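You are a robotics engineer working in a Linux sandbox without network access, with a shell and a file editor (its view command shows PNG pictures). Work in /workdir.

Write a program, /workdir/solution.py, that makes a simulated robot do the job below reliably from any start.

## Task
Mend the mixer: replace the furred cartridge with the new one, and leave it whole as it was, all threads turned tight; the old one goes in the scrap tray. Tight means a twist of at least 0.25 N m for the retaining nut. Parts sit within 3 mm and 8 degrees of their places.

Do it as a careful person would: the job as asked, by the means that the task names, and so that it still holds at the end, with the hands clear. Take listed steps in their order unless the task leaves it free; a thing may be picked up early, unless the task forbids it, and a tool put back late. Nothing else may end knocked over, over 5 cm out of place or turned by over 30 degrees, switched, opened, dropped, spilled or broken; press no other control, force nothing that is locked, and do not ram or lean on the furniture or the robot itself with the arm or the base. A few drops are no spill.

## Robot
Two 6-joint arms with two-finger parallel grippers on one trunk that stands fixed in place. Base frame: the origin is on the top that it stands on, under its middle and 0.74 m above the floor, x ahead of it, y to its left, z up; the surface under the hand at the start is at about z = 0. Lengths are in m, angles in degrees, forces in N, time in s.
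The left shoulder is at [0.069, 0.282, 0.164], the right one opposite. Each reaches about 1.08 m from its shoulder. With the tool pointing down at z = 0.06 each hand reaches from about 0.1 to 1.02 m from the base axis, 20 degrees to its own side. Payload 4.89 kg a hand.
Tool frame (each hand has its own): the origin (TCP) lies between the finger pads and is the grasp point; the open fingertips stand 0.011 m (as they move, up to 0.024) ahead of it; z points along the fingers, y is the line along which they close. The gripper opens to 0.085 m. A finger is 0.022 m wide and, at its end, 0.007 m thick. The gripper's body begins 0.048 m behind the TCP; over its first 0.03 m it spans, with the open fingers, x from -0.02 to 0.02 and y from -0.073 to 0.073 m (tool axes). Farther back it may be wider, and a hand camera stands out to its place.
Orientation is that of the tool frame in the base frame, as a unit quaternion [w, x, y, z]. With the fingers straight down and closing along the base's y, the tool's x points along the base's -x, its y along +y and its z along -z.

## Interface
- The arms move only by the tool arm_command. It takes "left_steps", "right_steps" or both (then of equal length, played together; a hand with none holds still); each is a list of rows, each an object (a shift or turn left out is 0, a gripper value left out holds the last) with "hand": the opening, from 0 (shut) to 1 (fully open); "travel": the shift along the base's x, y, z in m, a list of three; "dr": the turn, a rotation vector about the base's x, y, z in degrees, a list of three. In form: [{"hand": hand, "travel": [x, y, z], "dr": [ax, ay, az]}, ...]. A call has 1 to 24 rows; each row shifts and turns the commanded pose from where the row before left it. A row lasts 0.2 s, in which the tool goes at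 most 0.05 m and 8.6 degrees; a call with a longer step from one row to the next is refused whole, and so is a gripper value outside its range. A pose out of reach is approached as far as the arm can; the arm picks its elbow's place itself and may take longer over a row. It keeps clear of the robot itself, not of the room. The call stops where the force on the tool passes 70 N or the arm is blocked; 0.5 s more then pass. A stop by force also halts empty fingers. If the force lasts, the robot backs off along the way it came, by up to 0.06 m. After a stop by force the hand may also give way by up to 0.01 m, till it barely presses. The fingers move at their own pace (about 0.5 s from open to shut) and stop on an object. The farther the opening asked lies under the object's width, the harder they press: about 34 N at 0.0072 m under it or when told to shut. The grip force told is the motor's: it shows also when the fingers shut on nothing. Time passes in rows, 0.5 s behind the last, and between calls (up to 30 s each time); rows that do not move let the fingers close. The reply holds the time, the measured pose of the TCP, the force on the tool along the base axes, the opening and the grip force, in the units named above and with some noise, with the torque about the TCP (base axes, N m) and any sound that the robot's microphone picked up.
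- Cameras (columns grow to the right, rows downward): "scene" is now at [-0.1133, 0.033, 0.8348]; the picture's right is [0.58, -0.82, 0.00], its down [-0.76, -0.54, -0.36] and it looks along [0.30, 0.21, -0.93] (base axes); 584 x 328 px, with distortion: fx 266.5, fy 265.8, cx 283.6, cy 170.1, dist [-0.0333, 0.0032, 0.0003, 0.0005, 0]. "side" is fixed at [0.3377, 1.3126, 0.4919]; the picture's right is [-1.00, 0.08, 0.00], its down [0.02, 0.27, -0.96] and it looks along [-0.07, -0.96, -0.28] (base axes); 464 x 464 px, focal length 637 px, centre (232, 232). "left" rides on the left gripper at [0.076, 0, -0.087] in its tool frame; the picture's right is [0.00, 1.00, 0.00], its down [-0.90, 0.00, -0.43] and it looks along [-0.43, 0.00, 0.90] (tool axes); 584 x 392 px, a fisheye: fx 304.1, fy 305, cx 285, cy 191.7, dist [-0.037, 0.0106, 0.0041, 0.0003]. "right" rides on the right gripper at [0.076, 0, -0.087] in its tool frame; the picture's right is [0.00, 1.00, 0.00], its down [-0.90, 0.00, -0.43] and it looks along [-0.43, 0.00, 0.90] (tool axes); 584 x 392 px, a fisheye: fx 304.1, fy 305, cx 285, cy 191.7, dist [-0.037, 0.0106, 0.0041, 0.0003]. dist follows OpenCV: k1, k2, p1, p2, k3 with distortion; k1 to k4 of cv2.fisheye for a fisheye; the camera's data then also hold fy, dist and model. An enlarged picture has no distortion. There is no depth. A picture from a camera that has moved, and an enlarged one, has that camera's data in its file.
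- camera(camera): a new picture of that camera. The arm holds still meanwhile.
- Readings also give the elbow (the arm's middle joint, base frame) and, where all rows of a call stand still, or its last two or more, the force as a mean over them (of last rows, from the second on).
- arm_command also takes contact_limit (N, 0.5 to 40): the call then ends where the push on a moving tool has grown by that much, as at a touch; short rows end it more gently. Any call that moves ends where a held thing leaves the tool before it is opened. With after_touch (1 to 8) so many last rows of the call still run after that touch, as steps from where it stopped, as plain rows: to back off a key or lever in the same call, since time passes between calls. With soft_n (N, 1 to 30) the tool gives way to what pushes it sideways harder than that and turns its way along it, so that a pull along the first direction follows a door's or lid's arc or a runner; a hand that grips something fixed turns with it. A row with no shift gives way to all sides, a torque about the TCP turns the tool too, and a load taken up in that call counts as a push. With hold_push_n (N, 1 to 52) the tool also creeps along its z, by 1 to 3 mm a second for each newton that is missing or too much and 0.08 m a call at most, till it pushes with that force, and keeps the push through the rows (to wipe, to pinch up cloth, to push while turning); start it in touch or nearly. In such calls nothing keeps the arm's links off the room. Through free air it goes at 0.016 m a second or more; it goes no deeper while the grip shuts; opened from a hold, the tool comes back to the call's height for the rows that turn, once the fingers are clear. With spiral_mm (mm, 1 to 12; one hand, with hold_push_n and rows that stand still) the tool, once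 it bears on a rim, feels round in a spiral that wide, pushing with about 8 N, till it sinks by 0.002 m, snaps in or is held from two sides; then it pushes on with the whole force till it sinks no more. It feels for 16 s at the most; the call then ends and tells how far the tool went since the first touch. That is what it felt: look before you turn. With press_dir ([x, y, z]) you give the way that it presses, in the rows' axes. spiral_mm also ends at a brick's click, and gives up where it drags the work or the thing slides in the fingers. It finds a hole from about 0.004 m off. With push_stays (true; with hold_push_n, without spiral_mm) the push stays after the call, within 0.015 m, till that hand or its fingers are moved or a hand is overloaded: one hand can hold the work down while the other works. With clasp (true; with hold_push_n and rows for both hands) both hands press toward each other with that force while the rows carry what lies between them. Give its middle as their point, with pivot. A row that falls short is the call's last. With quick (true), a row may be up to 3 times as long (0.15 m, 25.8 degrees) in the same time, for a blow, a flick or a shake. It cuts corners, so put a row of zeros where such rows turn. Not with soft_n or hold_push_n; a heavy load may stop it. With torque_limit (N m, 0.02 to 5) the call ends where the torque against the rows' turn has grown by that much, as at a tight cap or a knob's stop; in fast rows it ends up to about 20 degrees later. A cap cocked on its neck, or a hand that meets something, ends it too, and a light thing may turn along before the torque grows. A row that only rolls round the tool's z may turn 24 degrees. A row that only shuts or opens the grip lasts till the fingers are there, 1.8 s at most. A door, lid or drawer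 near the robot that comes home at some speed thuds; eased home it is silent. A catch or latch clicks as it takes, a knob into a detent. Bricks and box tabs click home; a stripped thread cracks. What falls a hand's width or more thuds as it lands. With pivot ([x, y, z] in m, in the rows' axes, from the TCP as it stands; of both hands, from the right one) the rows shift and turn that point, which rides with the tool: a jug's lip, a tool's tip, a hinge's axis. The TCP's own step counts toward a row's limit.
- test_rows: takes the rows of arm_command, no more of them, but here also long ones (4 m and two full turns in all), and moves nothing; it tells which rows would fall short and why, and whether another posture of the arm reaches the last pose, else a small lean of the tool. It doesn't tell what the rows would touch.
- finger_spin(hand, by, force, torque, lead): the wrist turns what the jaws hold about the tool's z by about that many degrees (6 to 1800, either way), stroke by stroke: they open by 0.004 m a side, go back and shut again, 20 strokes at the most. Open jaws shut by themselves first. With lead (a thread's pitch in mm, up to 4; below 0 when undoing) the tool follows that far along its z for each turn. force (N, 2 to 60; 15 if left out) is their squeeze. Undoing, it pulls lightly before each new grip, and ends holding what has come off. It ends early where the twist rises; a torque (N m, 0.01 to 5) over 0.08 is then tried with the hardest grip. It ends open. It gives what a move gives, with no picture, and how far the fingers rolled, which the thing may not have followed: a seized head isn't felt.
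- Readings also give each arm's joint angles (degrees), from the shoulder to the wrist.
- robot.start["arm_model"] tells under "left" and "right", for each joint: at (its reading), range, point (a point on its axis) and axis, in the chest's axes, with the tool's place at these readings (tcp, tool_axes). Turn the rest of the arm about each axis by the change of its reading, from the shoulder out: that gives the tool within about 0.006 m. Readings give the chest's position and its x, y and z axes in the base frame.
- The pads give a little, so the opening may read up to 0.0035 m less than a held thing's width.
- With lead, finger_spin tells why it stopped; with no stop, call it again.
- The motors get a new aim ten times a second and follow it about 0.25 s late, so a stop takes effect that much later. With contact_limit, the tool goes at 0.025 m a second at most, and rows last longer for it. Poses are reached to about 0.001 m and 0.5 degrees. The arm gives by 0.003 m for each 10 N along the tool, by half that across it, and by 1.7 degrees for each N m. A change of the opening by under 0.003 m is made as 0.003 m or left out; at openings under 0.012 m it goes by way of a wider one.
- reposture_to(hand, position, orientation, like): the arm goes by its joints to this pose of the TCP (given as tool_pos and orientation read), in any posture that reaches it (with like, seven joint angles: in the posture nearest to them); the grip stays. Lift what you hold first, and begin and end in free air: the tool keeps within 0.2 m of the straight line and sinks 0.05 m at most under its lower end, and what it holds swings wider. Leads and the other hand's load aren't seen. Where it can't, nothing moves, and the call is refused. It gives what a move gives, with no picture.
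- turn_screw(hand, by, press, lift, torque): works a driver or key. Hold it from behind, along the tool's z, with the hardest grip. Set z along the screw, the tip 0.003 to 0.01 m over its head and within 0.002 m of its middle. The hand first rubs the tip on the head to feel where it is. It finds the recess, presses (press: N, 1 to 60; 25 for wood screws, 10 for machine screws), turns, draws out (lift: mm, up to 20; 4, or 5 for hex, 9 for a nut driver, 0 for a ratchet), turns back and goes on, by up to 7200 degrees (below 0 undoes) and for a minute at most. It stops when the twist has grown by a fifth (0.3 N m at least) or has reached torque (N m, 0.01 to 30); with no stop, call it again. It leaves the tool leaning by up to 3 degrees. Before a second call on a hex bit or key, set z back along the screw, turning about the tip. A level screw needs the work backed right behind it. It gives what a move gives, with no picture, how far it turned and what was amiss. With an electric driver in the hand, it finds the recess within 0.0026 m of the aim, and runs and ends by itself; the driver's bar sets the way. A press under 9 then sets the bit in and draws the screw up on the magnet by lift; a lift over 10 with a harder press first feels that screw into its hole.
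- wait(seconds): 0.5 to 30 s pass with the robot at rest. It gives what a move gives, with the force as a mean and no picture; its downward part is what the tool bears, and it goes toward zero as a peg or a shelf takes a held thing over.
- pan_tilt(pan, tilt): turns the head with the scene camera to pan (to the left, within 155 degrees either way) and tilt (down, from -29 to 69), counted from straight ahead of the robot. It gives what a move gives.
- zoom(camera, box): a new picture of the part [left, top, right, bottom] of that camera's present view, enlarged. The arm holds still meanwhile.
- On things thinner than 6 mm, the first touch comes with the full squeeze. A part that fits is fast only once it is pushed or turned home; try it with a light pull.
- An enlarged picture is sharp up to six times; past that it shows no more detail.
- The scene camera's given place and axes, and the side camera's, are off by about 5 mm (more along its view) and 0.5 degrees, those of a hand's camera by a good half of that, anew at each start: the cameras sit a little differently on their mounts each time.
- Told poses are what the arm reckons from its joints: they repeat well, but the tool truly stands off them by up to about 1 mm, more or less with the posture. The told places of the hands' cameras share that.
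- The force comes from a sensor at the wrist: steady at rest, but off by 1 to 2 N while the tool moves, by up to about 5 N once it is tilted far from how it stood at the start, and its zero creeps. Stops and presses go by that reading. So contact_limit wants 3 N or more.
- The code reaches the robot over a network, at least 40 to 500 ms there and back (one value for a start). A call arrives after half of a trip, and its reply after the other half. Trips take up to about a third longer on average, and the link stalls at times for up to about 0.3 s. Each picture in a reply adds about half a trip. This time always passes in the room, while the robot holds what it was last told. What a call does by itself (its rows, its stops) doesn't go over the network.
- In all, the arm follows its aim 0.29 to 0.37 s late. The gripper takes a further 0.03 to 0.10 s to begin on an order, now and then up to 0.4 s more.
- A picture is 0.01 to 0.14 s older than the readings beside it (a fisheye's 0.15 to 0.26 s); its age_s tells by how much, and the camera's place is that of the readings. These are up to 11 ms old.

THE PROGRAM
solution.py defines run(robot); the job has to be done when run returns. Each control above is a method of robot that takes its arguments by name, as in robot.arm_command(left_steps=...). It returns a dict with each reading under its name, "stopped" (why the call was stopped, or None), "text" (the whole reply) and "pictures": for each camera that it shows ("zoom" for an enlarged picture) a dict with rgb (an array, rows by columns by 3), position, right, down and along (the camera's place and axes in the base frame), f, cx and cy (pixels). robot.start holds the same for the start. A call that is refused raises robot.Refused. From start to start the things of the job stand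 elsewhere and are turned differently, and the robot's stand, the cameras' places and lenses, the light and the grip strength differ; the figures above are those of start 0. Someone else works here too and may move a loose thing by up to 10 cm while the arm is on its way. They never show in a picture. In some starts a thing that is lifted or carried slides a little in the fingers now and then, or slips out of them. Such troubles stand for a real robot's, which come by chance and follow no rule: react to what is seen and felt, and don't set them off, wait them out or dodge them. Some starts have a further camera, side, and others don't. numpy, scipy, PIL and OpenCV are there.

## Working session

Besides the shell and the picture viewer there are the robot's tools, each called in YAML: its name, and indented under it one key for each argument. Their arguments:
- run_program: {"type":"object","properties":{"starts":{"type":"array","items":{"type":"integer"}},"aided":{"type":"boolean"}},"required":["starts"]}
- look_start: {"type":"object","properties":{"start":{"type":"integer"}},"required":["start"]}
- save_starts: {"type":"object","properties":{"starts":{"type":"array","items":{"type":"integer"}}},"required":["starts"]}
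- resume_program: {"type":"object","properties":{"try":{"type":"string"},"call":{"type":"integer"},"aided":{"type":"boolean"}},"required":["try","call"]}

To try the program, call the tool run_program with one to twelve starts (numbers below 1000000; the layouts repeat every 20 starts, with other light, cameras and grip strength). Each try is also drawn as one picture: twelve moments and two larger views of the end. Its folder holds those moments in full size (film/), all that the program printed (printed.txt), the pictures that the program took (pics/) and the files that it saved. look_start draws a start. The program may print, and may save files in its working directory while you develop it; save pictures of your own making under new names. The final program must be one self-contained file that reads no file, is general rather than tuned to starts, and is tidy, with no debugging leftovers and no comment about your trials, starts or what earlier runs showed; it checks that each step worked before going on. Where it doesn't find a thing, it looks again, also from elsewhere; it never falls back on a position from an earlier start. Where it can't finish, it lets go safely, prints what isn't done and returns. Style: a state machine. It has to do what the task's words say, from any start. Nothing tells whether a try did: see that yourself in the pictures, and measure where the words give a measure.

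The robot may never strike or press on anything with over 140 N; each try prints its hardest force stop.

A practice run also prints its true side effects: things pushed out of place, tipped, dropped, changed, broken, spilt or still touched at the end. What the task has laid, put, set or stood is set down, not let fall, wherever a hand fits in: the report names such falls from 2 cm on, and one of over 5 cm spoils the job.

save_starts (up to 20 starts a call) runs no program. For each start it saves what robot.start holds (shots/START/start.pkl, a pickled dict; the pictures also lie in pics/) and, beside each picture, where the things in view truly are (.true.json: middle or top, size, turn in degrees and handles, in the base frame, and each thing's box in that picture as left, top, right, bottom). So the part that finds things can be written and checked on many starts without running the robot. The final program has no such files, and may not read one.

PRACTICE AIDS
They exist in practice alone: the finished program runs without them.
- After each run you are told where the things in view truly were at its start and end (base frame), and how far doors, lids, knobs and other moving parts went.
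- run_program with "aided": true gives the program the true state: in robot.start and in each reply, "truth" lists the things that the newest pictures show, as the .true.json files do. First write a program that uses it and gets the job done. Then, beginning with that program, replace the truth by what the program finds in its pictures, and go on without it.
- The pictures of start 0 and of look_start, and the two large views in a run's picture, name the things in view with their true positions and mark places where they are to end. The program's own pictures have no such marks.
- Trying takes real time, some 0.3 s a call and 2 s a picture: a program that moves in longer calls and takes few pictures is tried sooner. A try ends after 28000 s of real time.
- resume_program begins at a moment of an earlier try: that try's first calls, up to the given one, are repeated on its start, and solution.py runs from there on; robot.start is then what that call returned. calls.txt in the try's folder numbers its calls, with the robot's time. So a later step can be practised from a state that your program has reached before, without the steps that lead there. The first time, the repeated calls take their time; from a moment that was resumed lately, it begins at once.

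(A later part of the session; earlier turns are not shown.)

View /workdir/runs/026_start1/film.png

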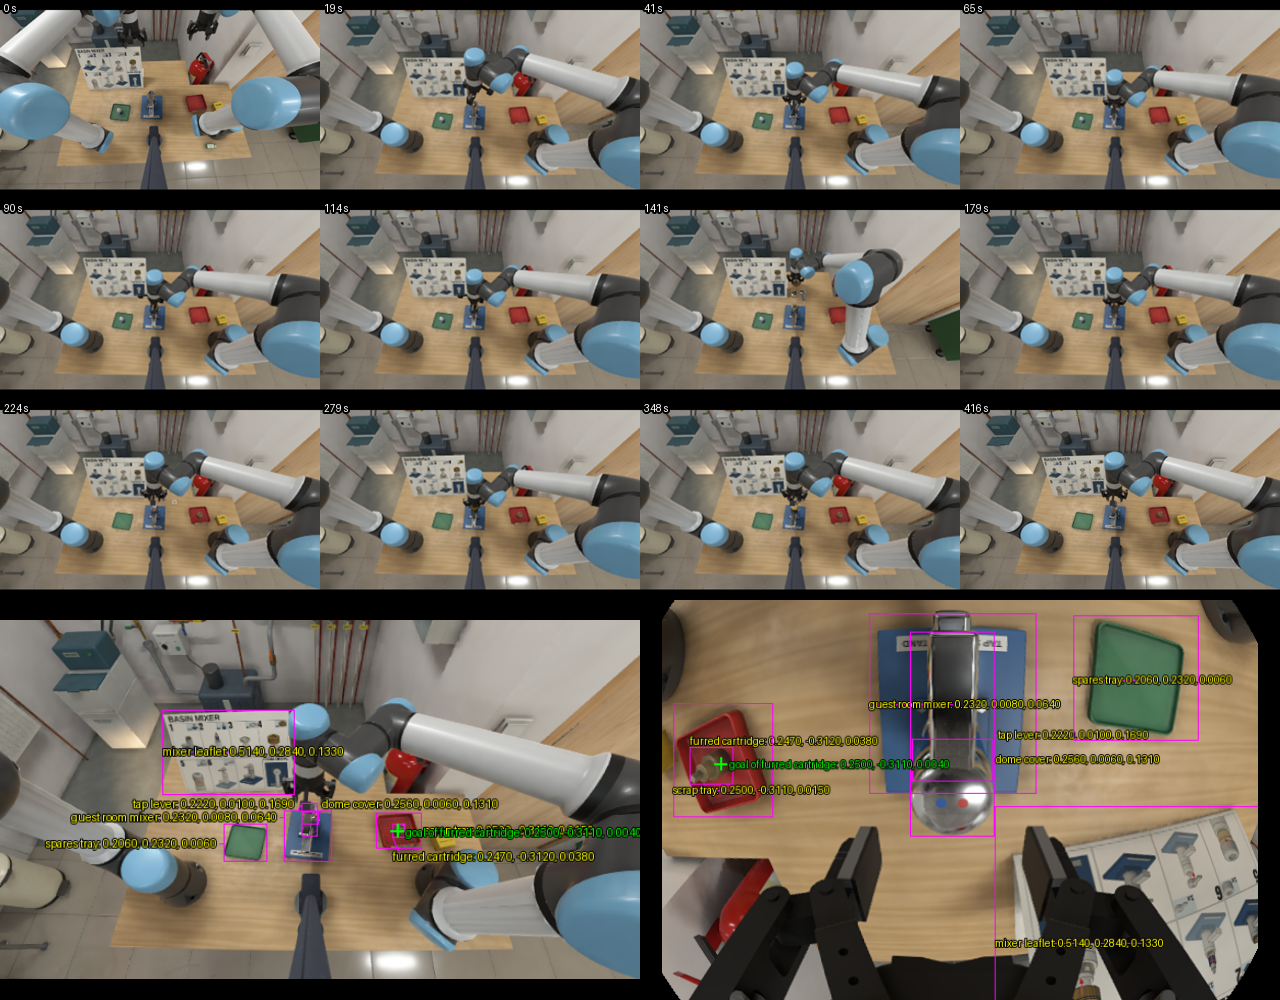

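```bash
cd /workdir; wc -l src/*.py; cat src/a_geom.py src/b_shapes.py
```

```text
   70 src/a_geom.py
  142 src/b_shapes.py
  188 src/c_vision.py
  142 src/d_arm.py
   78 src/dev.py
  476 src/e_job.py
  275 src/e_job1.py
 1371 total
"""Replaces the cartridge of a basin mixer.

Poses are 4 x 4 matrices in the base frame.  A part's own frame stands in the middle of its
underside, z up and x toward its nose (spout, lug or handle).  Lengths are in m, angles in degrees.
"""
from collections import namedtuple

import cv2
import numpy as np
from numpy.linalg import inv, norm
from scipy.spatial.transform import Rotation

MM = 0.001


# ----------------------------------------------------------------------------- poses

def frame(position=(0, 0, 0), yaw=0.0, rotation=None):
    pose = np.eye(4)
    pose[:3, :3] = Rotation.from_euler("z", yaw, degrees=True).as_matrix() if rotation is None else rotation
    pose[:3, 3] = position
    return pose


def turned(vector):
    return frame(rotation=Rotation.from_rotvec(vector, degrees=True).as_matrix())


def nudge(x):
    """The pose change made of a shift in mm and a rotation vector."""
    return frame(np.asarray(x[:3]) * MM) @ turned(x[3:6])


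def raised(pose, height):
    return frame((0, 0, height)) @ pose


def apply(pose, points):
    return np.asarray(points) @ pose[:3, :3].T + pose[:3, 3]


def yaw_of(pose):
    return np.degrees(np.arctan2(pose[1, 0] - pose[0, 1] * np.sign(pose[2, 2]),
                                 pose[0, 0] + pose[1, 1] * np.sign(pose[2, 2])))


def lean_of(pose):
    return np.degrees(np.arccos(np.clip(pose[2, 2], -1, 1)))


def wrapped(angle):
    return (angle + 180) % 360 - 180


def rotation_between(a, b):
    return Rotation.from_matrix(b[:3, :3] @ a[:3, :3].T).as_rotvec(degrees=True)


def corners(x, y, z):
    return np.array([(a, b, c) for a in x for b in y for c in z])


FLIP = np.diag([1.0, -1.0, -1.0, 1.0])


def downward(position, yaw):
    """A tool pose with the fingers down and the camera toward yaw."""
    return frame(position, yaw) @ FLIP


# ----------------------------------------------------------------------------- shapes
# An edge is a list of rows: point, outward direction, tangent, and the tint that its inner side
# has more of than its outer side (ANY where every change of colour will do).

ANY, BLUE, RED, PALE, NOT_GREEN = (0, 0, 0), (-0.7, 0, 0.7), (0.8, -0.4, -0.4), (0.9, 0, -0.3), (0, -0.7, 0.7)


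def edge(points, outward, tangents, tint):
    return np.hstack([np.broadcast_to(np.asarray(a, float), (len(points), 3))
                      for a in (points, outward, tangents, tint)])


def circle(radius, z, tint=ANY, centre=(0, 0), count=60):
    angle = (np.arange(count) + 0.5) / count * 2 * np.pi
    radial = np.stack([np.cos(angle), np.sin(angle), 0 * angle], 1)
    return edge(radial * radius + [*centre, z], radial, np.cross([0, 0, 1], radial), tint)


def line(a, b, outward, tint=ANY, count=12):
    a, b = np.array(a, float), np.array(b, float)
    return edge(a + np.outer((np.arange(count) + 0.5) / count, b - a), outward, (b - a) / norm(b - a), tint)


def rectangle(x0, x1, half, z, tint=ANY, count=12):
    return np.vstack([line((x0, s * half, z), (x1, s * half, z), (0, s, 0), tint, count) for s in (-1, 1)]
                     + [line((x, -half, z), (x, half, z), (s, 0, 0), tint, count) for x, s in ((x0, -1), (x1, 1))])


def shoulder(radius, top, bend, eye, tint=ANY):
    """The outline of a cylinder's rounded upper edge."""
    rows = circle(radius - bend, top - bend, tint)
    aside, above = np.sum((eye - rows[:, :3]) * rows[:, 3:6], 1), eye[2] - rows[:, 2]
    slope = np.arctan2(above, aside) - np.arccos(bend / np.hypot(aside, above))
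    rows[:, 3:6] = rows[:, 3:6] * np.cos(slope)[:, None] + np.outer(np.sin(slope), (0, 0, 1))
    rows[:, :3] += bend * rows[:, 3:6]
    return rows[slope > 0]


def flanks(radius, z0, z1, eye, tint=ANY, count=6):
    """The outline of a cylinder's sides."""
    aside = np.arccos(min(1.0, radius / np.hypot(*eye[:2])))
    outward = [np.array([np.cos(a), np.sin(a), 0]) for a in np.arctan2(eye[1], eye[0]) + np.array([-aside, aside])]
    return np.vstack([line(out * radius + (0, 0, z0), out * radius + (0, 0, z1), out, tint, count) for out in outward])


def facing(rows, eye, sign=1):
    """The edges whose outer side faces the eye, or with sign -1 faces away from it."""
    return rows[sign * np.sum((eye - rows[:, :3]) * rows[:, 3:6], 1) > 0]


def tube(radius, z0, z1, bore=-1.0):
    def inside(p):
        r = np.hypot(p[..., 0], p[..., 1])
        return (p[..., 2] > z0) & (p[..., 2] < z1) & (r < radius) & (r > bore)
    return inside


def block(x0, x1, y0, y1, z0, z1):
    return lambda p: np.all((p > (x0, y0, z0)) & (p < (x1, y1, z1)), axis=-1)


def placed(solids, pose):
    """The solids of a thing whose frame stands at pose."""
    back = inv(pose)
    return [lambda p, solid=solid: solid(apply(back, p)) for solid in solids]


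def hidden(points, eye, solids):
    """Which of the points the solids hide from the eye."""
    way = eye - points
    reach = norm(way, axis=1, keepdims=True)
    steps = np.concatenate([np.arange(1.2, 20, 1.0), np.arange(20, 300, 3.0)]) * MM
    rays = points[:, None] + np.minimum(steps / reach, 0.85)[..., None] * way[:, None]
    return np.any([solid(rays).any(1) for solid in solids] + [np.zeros(len(points), bool)], axis=0)


class Shape:
    """What a thing looks like: its edges as seen from an eye, and the solids that hide them (in mm)."""

    def __init__(self, edges, solids):
        self.edges = edges
        self.solids = [lambda p, solid=solid: solid(p / MM) for solid in solids]

    def visible(self, view, pose, whole=False):
        """The edges that the picture can show; with whole, all that the thing itself does not hide."""
        eye = apply(inv(pose), view.pose[:3, 3])
        edges = np.vstack(self.edges(eye / MM)) * np.repeat([MM, 1, 1, 1], 3)
        edges = edges[~hidden(edges[:, :3], eye, self.solids)]
        if whole:
            return edges
        points = apply(pose, edges[:, :3])
        return edges[~hidden(points, view.pose[:3, 3], view.blinds) & view.shows(view.pixels(points))]


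def plate_edges(eye):
    return ([rectangle(-69.7, 109.7, 74.7, 13.8, BLUE, 30), rectangle(86, 102.2, 55.3, 13.8, PALE, 14)]
            + [circle(4.6, 32.3, PALE, (x, y), 12) for x in (-29, 29) for y in (-29, 29)])


def dots(z):
    return [circle(2.95, z, BLUE, (0, 6), 20), circle(2.95, z, RED, (0, -6), 20)]


def lever_edges(eye):
    return [shoulder(24, 24.7, 6.8, eye), *dots(25.2)]


def dome_edges(eye):
    return [shoulder(26.45, 36, 12.5, eye), flanks(26.45, 2, 20, eye), facing(circle(26.45, 0.1), eye), circle(13.5, 33.6)]


def nut_edges(eye):
    return [facing(circle(23.4, 22.4), eye, -1), facing(circle(23.4, 0.65), eye), circle(13.05, 22.65, count=48)]


def ring_edges(eye):
    return [facing(circle(17.2, 7.95), eye, -1), facing(circle(17.2, 0.95), eye),
            facing(circle(12.5, 7.1, count=48), eye), facing(circle(12.5, 1.35, count=48), eye, -1)]


def old_edges(eye):
    return [facing(circle(17.5, 30.2), eye, -1), facing(circle(17.5, 0.5), eye), circle(12, 49.3, count=48),
            rectangle(-4.5, 4.5, 4.5, 67.8, count=4)]


def lug_edges(eye):
    return [line((19.5, -3, 22.2), (19.5, 3, 22.2), (1, 0, 0), PALE, 8),
            *[line((19, s * 3.87, 23), (19, s * 3.87, 26), (0, s, 0), PALE, 6) for s in (-1, 1)]]


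def new_edges(eye):
    return [circle(17.55, 30.2, NOT_GREEN), circle(12, 30.2, PALE, count=48), circle(12, 49.4, count=48),
            rectangle(-4.5, 4.5, 4.5, 67.8, count=6), *lug_edges(eye)]


TAP = [tube(32, 30, 45), tube(28, 30, 150), block(0, 122, -18, 18, 70, 112)]
HANDLE = [tube(25, 150, 175.5), block(15, 96, -16, 16, 160, 188)]
CARTRIDGE = [tube(17.1, 0, 29.6), tube(11.6, 0, 48.6), block(-4.2, 4.2, -4.2, 4.2, 0, 67.2)]
PLATE = Shape(plate_edges, TAP)
WHOLE_MIXER = Shape(lambda eye: plate_edges(eye) + dots(176.3), TAP + HANDLE)
SHAPES = dict(lever=Shape(lever_edges, []), dome=Shape(dome_edges, []), nut=Shape(nut_edges, []), ring=Shape(ring_edges, []),
              old=Shape(old_edges, CARTRIDGE), new=Shape(new_edges, CARTRIDGE))
```

```bash
cd /workdir; cat src/c_vision.py src/d_arm.py
```

```text
# ----------------------------------------------------------------------------- seeing

class View:
    """An enlarged picture with the pose of its camera and the solids that stand in its way."""

    def __init__(self, picture, pose, blinds=()):
        self.rgb = cv2.GaussianBlur(picture["rgb"].astype(np.float32), (0, 0), 0.8)
        self.f, self.centre = picture["f"], np.array([picture["cx"], picture["cy"]])
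        self.pose, self.blinds = pose, list(blinds)

    def pixels(self, points, pose=None):
        local = apply(inv(self.pose if pose is None else pose), points)
        return self.f * local[..., :2] / np.maximum(local[..., 2:], MM) + self.centre

    def shows(self, pixels):
        return np.all((pixels > 2) & (pixels < np.array(self.rgb.shape[1::-1]) - 3), axis=-1)

    def colours(self, pixels):
        flat = pixels.reshape(-1, 2).astype(np.float32)
        padded = np.pad(flat, ((0, -len(flat) % 1024), (0, 0))).reshape(-1, 1024, 2)
        found = cv2.remap(self.rgb, padded, None, cv2.INTER_LINEAR, borderMode=cv2.BORDER_REPLICATE)
        return found.reshape(-1, 3)[:len(flat)].reshape(pixels.shape[:-1] + (3,))

    def scale(self, point):
        """Pixels to the metre at that point."""
        return self.f / apply(inv(self.pose), point)[2]


def camera_pose(picture):
    axes = np.array([picture["right"], picture["down"], picture["along"]]).T
    return frame(picture["position"], rotation=Rotation.from_matrix(axes).as_matrix())


def drawn(view, pose, edges):
    """Pixels, outward normals and tangents of the edges in the picture."""
    pixels = view.pixels(apply(pose, edges[:, :3]))
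    along = view.pixels(apply(pose, edges[:, :3] + 0.1 * MM * edges[:, 6:9])) - pixels
    along /= norm(along, axis=1, keepdims=True) + 1e-12
    normals = along[:, ::-1] * [1, -1]
    out = view.pixels(apply(pose, edges[:, :3] + 0.1 * MM * edges[:, 3:6])) - pixels
    return pixels, normals * np.where(np.sum(normals * out, 1) < 0, -1, 1)[:, None], along


def contrast(step, tint):
    """How strong an edge is whose inner side has that much more colour than its outer side."""
    return np.where(np.any(tint, -1), np.sum(step * tint, -1), norm(step, axis=-1) / np.sqrt(3))


def match(view, pose, edges, reach):
    """For each edge point the best edge of the picture within reach: pixel, normal, weight."""
    pixels, normals, along = drawn(view, pose, edges)
    far = max(3.0, reach * view.scale(apply(pose, edges[:, :3].mean(0))))
    offsets = np.arange(-np.ceil(far) - 1, np.ceil(far) + 1.1, 0.5)
    strips = (pixels[:, None, None] + offsets[:, None, None] * normals[:, None, None]
              + np.arange(-2, 3)[:, None] * along[:, None, None])
    profile = view.colours(strips).mean(2)
    strength = contrast(profile[:, :-4] - profile[:, 4:], edges[:, None, 9:12])
    before, here, after, offsets = strength[:, :-2], strength[:, 1:-1], strength[:, 2:], offsets[3:-3]
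    peaks = (here >= before) & (here > after) & (here > 3)
    best = np.arange(len(edges)), np.argmax(peaks * here * np.exp(-(offsets / far) ** 2), 1)
    bend = np.minimum(before[best] - 2 * here[best] + after[best], -1e-6)
    shift = peaks[best] * (offsets[best[1]] + 0.25 * (before[best] - after[best]) / bend)
    return pixels + shift[:, None] * normals, normals, peaks[best] * np.minimum(here[best] / 12, 1)


def fit(views, shape, pose, spread, reach, mount_spread=(1e-6,) * 6):
    """Lays the shape's edges on those of the pictures.

    spread tells how far the pose may be off along and about its own axes (mm, degrees), and
    mount_spread the same for the camera.  Returns the pose, the share of the edges that was
    found, and the change to the camera's pose.
    """
    sigma, x = np.concatenate([spread, mount_spread]), np.zeros(12)
    cameras = [view.pose for view in views]
    reaches = [reach * 0.6 ** k for k in range(12) if reach * 0.6 ** k > 0.8 * MM] + [0.8 * MM, 0.6 * MM]
    for reach in reaches:
        now, found = pose @ nudge(x), []
        for view, camera in zip(views, cameras):
            view.pose = camera @ nudge(x[6:])
            edges = shape.visible(view, now)
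            if len(edges) < 12:
                return now, 0.0, np.eye(4)
            found.append((view, camera, edges[:, :3], view.scale(apply(now, edges[:, :3].mean(0))),
                          *match(view, now, edges, reach)))

        def misses(x):
            return np.concatenate([
                np.sum((view.pixels(apply(pose @ nudge(x), points), camera @ nudge(x[6:])) - pixels) * normals, 1) / scale
                for view, camera, points, scale, pixels, normals, _ in found])

        strengths = np.concatenate([f[-1] for f in found])
        miss = misses(x)
        slopes = np.stack([(misses(x + 0.01 * unit) - miss) / 0.01 for unit in np.eye(12)], 1)
        for _ in range(4):
            weights = strengths / (1 + (miss / (0.35 * reach)) ** 2) ** 2 * 20 * len(views) / len(miss) / (0.1 * MM) ** 2
            step = -np.linalg.solve(slopes.T @ (weights[:, None] * slopes) + np.diag(sigma ** -2),
                                    slopes.T @ (weights * miss) + x / sigma ** 2)
            x, miss = x + step, miss + slopes @ step
    close = max(0.35 * MM, 0.7 / min(f[3] for f in found))
    return pose @ nudge(x), float(np.mean((strengths > 0) & (np.abs(miss) < close))), nudge(x[6:])


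def slope_field(view, tint, blur):
    """For each pixel the direction in which the tint grows; for ANY, that of the strongest change, its angle doubled."""
    smooth = cv2.GaussianBlur(view.rgb, (0, 0), blur)
    slope = (cv2.Sobel(smooth, -1, 1, 0) + 1j * cv2.Sobel(smooth, -1, 0, 1)) * blur / 8
    if np.any(tint):
        slope = slope @ np.float32(tint)
        return slope / np.sqrt(np.abs(slope) ** 2 + 2.0 ** 2)
    return np.sum(slope ** 2, -1) / (np.sum(np.abs(slope) ** 2, -1) + 3 * 2.0 ** 2)


def search(view, shape, poses, half, step=1.5 * MM, tile=0.04):
    """Tries the shape at all level shifts of these poses, up to half either way; gives the best poses, best first."""
    blur = max(1.0, 0.6 * step * view.scale(poses[0][:3, 3]))
    tiles = int(np.ceil(half / tile))
    grid = np.arange(-half / tiles, half / tiles + step / 2, step)
    shifts = corners(grid, grid, (0,))
    local = (shifts @ view.pose[:3, :3]).astype(np.float32)
    middles = (np.arange(tiles) * 2 + 1) * half / tiles - half
    size, fields, found = np.array(view.rgb.shape[1::-1]), {}, []
    for pose in [frame(middle) @ pose for middle in corners(middles, middles, (0,)) for pose in poses]:
        edges = shape.visible(view, pose, whole=True)
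        normals = drawn(view, pose, edges)[1] @ [1, 1j]
        points = apply(inv(view.pose) @ pose, edges[:, :3]).astype(np.float32) + local[:, None]
        pixels = np.rint(view.f * points[..., :2] / points[..., 2:] + view.centre).astype(int)
        pixels = np.clip(pixels, 0, size - 1)
        score = np.zeros(len(shifts))
        for tint in map(tuple, np.unique(edges[:, 9:], axis=0)):
            if tint not in fields:
                fields[tint] = slope_field(view, tint, blur)
            these = np.all(edges[:, 9:] == tint, 1)
            wanted = -normals[these] if np.any(tint) else normals[these] ** 2
            score += np.real(fields[tint][pixels[:, these, 1], pixels[:, these, 0]] @ np.conj(wanted))
        found.append((score.max() / len(edges), frame(shifts[np.argmax(score)]) @ pose))
    return sorted(found, key=lambda f: -f[0])


def find_lug(view, pose):
    """The new cartridge's pose turned to where its pale lug shows, or None."""
    bulk = placed([tube(0.0178, 0, 0.0305), tube(0.013, 0, 0.0505), tube(0.008, 0, 0.069)], pose) + view.blinds
    yaws = np.arange(0, 360, 3)
    points = np.array([apply(pose @ frame(yaw=yaw), (0.0195, 0, 0.0255)) for yaw in yaws])
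    pale = np.where(hidden(points, view.pose[:3, 3], bulk), np.nan, view.colours(view.pixels(points)) @ (1, 0, 0))
    lug = np.mean([np.roll(pale, k) for k in range(-2, 3)], 0)
    beside = np.fmax(np.roll(pale, 7), np.roll(pale, -7))
    score = np.nan_to_num(lug - beside)
    return pose @ frame(yaw=yaws[np.argmax(score)]) if score.max() > 25 else None


class Map:
    """The table from above, as a picture shows it at one height, sorted by colour."""
    CELL = 0.004

    def __init__(self, view, height, x=(0.04, 0.76), y=(-0.46, 0.62)):
        self.xy = np.stack(np.meshgrid(np.arange(*x, self.CELL), np.arange(*y, self.CELL), indexing="ij"), -1)
        pixels = view.pixels(np.dstack([self.xy, np.full(self.xy.shape[:2], height)]))
        self.seen = view.shows(pixels)
        light = np.log(view.colours(pixels) + 8)
        hue = light[..., [0, 2]] - light[..., [1]]
        warm = self.seen & (hue[..., 0] > 0.05) & (hue[..., 0] < 0.5) & (hue[..., 1] < -0.15)
        red, blue = np.moveaxis(hue - (np.median(hue[warm], axis=0) if warm.sum() > 200 else (0.2, -0.33)), -1, 0)
        self.wood = self.seen & (np.abs(red) < 0.13) & (blue > -0.3) & (blue < 0.14)
        self.blue = self.seen & (blue - red > 0.6) & (blue > 0.35)
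        self.red = self.seen & (red > 0.4) & (blue > 0.05)
        self.green = self.seen & (red < -0.3) & (blue < 0.4)

    def rectangle(self, mask, length, width):
        """The pose of the rectangle that the mask fills best while leaving its surround clear, and its score."""
        cells = int(np.hypot(length, width) / 2 / self.CELL) + 5
        grid = np.stack(np.meshgrid(*[np.arange(-cells, cells + 1) * self.CELL] * 2, indexing="ij"), -1)
        best = None, -1.0
        for yaw in range(0, 180, 4):
            beyond = np.max(np.abs(grid @ frame(yaw=yaw)[:2, :2]) - (length / 2, width / 2), -1)
            inner, surround = beyond < 0, (beyond > 0.002) & (beyond < 0.016)
            kernel = inner / inner.sum() - surround / surround.sum()
            score = cv2.filter2D(mask.astype(np.float32), -1, kernel.astype(np.float32), borderType=cv2.BORDER_REPLICATE)
            at = np.unravel_index(np.argmax(score), score.shape)
            if score[at] > best[1]:
                best = frame([*self.xy[at], 0], yaw), float(score[at])
        return best

    def clearance(self):
        """How far each cell is from anything but bare table."""
        bare = cv2.medianBlur(self.wood.astype(np.uint8), 3)
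        return cv2.distanceTransform(np.pad(bare, 1), cv2.DIST_L2, 5)[1:-1, 1:-1] * self.CELL


# ----------------------------------------------------------------------------- moving

class Trouble(Exception):
    """A step did not work out."""


class Slipped(Trouble):
    """The held part has left the fingers."""


class Moved(Trouble):
    """The mixer or a tray is not where it was."""


class Arm:
    STROKE = 0.085       # the gripper's widest opening
    STIFFNESS = 3300.0   # N to the metre along the tool
    WRIST_SIDE = 0.133   # how far the tool stands beside the plane of the arm

    def __init__(self, robot, side):
        self.robot, self.side = robot, side
        self.reading, self.sounds, self.load = robot.start, [], None
        self.base = np.array(robot.start["arm_model"][side]["point"][0][:2])
        self.lens = robot.start["pictures"][side]
        self.told_mount = inv(self.pose) @ camera_pose(self.lens)
        self.mount = self.told_mount

    @property
    def pose(self):
        w, x, y, z = self.reading[self.side + "_orientation"]
        return frame(self.reading[self.side + "_tool_pos"], rotation=Rotation.from_quat([x, y, z, w]).as_matrix())

    @property
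    def height(self):
        return self.reading[self.side + "_tool_pos"][2]

    @property
    def force(self):
        return np.array(self.reading[self.side + "_force"])

    @property
    def twist(self):
        return self.reading[self.side + "_moment"][2]

    @property
    def opening(self):
        return self.reading[self.side + "_gripper_width"]

    def middle_yaw(self, position):
        """The yaw of the tool at that place with the last joint in the middle of its range."""
        x, y = position[:2] - self.base
        beside = np.arcsin(min(1.0, self.WRIST_SIDE / np.hypot(x, y)))
        return 180 + np.degrees(np.arctan2(y, x) + (beside if self.side == "left" else -beside))

    def roll(self, pose):
        return wrapped(yaw_of(pose) - self.middle_yaw(pose[:3, 3]))

    def way(self, start, goal, pace=0.048, swing=8.3):
        """Poses a row apart from start to goal, turning the way that the last joint can."""
        ends = [np.r_[pose[:3, 3], rotation_between(downward((0, 0, 0), yaw_of(pose)), pose),
                      self.middle_yaw(pose[:3, 3]) + self.roll(pose)] for pose in (start, goal)]
        change = ends[1] - ends[0]
        count = int(np.ceil(max(norm(change[:3]) / pace, norm(change[3:]) / swing, 1e-6)))
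        return [frame(at[:3]) @ turned(at[3:6]) @ downward((0, 0, 0), at[6]) for at in np.linspace(*ends, count + 1)]

    def rows(self, goals, pace=0.048, swing=8.3):
        poses = [self.pose]
        for goal in goals:
            poses += self.way(poses[-1], goal, pace, swing)[1:]
        return [row(b[:3, 3] - a[:3, 3], rotation_between(a, b)) for a, b in zip(poses, poses[1:])]

    def play(self, rows, **options):
        """Plays the rows; tells whether a touch or a twist has ended them."""
        for first in range(0, len(rows), 24):
            self.reading = self.robot.arm_command(**{self.side + "_steps": rows[first:first + 24]}, **options)
            text, stopped = self.reading["text"], self.reading["stopped"]
            self.sounds += [line[7:] for line in text.splitlines() if line.startswith("heard: ")]
            if self.load and (self.opening < self.load.width - 3 * MM or "left the tool" in (stopped or "")):
                raise Slipped(f"the {self.load.name} has left the fingers")
            if "out of reach" in text:
                raise Trouble(f"the {self.side} arm fell short")
            if stopped:
                return True
        return False

    def move(self, *goals, opening=None, rest=1):
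        """Goes through free air."""
        rows = self.rows(goals) + [{}] * rest
        if opening is not None:
            rows[0] = dict(rows[0], hand=self.share(opening))
        if self.play(rows):
            raise Trouble(f"the {self.side} arm was stopped: {self.reading['stopped']}")

    def feel(self, goal, limit, pace):
        """Goes toward the goal till it touches something; tells whether it did."""
        return self.play(self.rows([goal], pace), contact_limit=limit)

    def shift(self, height):
        """Goes up or down a little, whatever holds it, and settles."""
        self.play([row((0, 0, height / 2))] * 2 + [{}] * 2)

    def spin(self, angle, lead=0.0, pace=24, **options):
        """Turns about the upright, rising by lead for each turn; tells whether a twist has ended it."""
        count = int(np.ceil(max(abs(angle) / pace, 1e-6)))
        return self.play([row((0, 0, lead * angle / 360 / count), (0, 0, angle / count))] * count + [{}], **options)

    def share(self, opening):
        return float(np.clip(opening / self.STROKE, 0, 1))

    def grip(self, opening):
        self.play([{"hand": self.share(opening)}])

    def reaches(self, *goals):
        """Whether the arm can go through the goals."""
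        rows = self.rows(goals, pace=0.1, swing=45)
        return "fall short" not in self.robot.test_rows(**{self.side + "_steps": rows})["text"]

    def look(self, points, blinds=()):
        """An enlarged picture of those points from the hand's camera."""
        local = apply(inv(self.pose @ self.mount), points)
        aside = np.maximum(norm(local[:, :2], axis=1, keepdims=True), 1e-9)
        pixels = self.lens["f"] * np.arctan2(aside, local[:, 2:]) * local[:, :2] / aside
        picture = zoom(self.robot, self.side, self.lens, pixels + (self.lens["cx"], self.lens["cy"]))
        tool = frame(self.pose[:3, 3], rotation=(camera_pose(picture) @ inv(self.told_mount))[:3, :3])
        half = self.opening / 2
        fingers = [block(-0.0125, 0.0125, y, y + 0.012, -0.03, 0.026) for y in (half + 0.0003, -half - 0.0123)]
        links = [block(-0.022, 0.022, y, y + 0.04, -0.08, -0.005) for y in (half + 0.0003, -half - 0.0403)]
        view = View(picture, tool @ self.mount, [*blinds, *placed(fingers + links, tool)])
        view.tool = tool
        return view


def row(shift=(0, 0, 0), turn=(0, 0, 0)):
    return {"travel": [float(v) for v in shift], "dr": [float(v) for v in turn]}


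def zoom(robot, camera, lens, pixels):
    size = np.array(lens["rgb"].shape[1::-1])
    low, high = np.clip(pixels.min(0), 0, size - 40), np.clip(pixels.max(0), 40, size)
    return robot.zoom(camera=camera, box=[float(v) for v in (*low, *high)])["pictures"]["zoom"]
```

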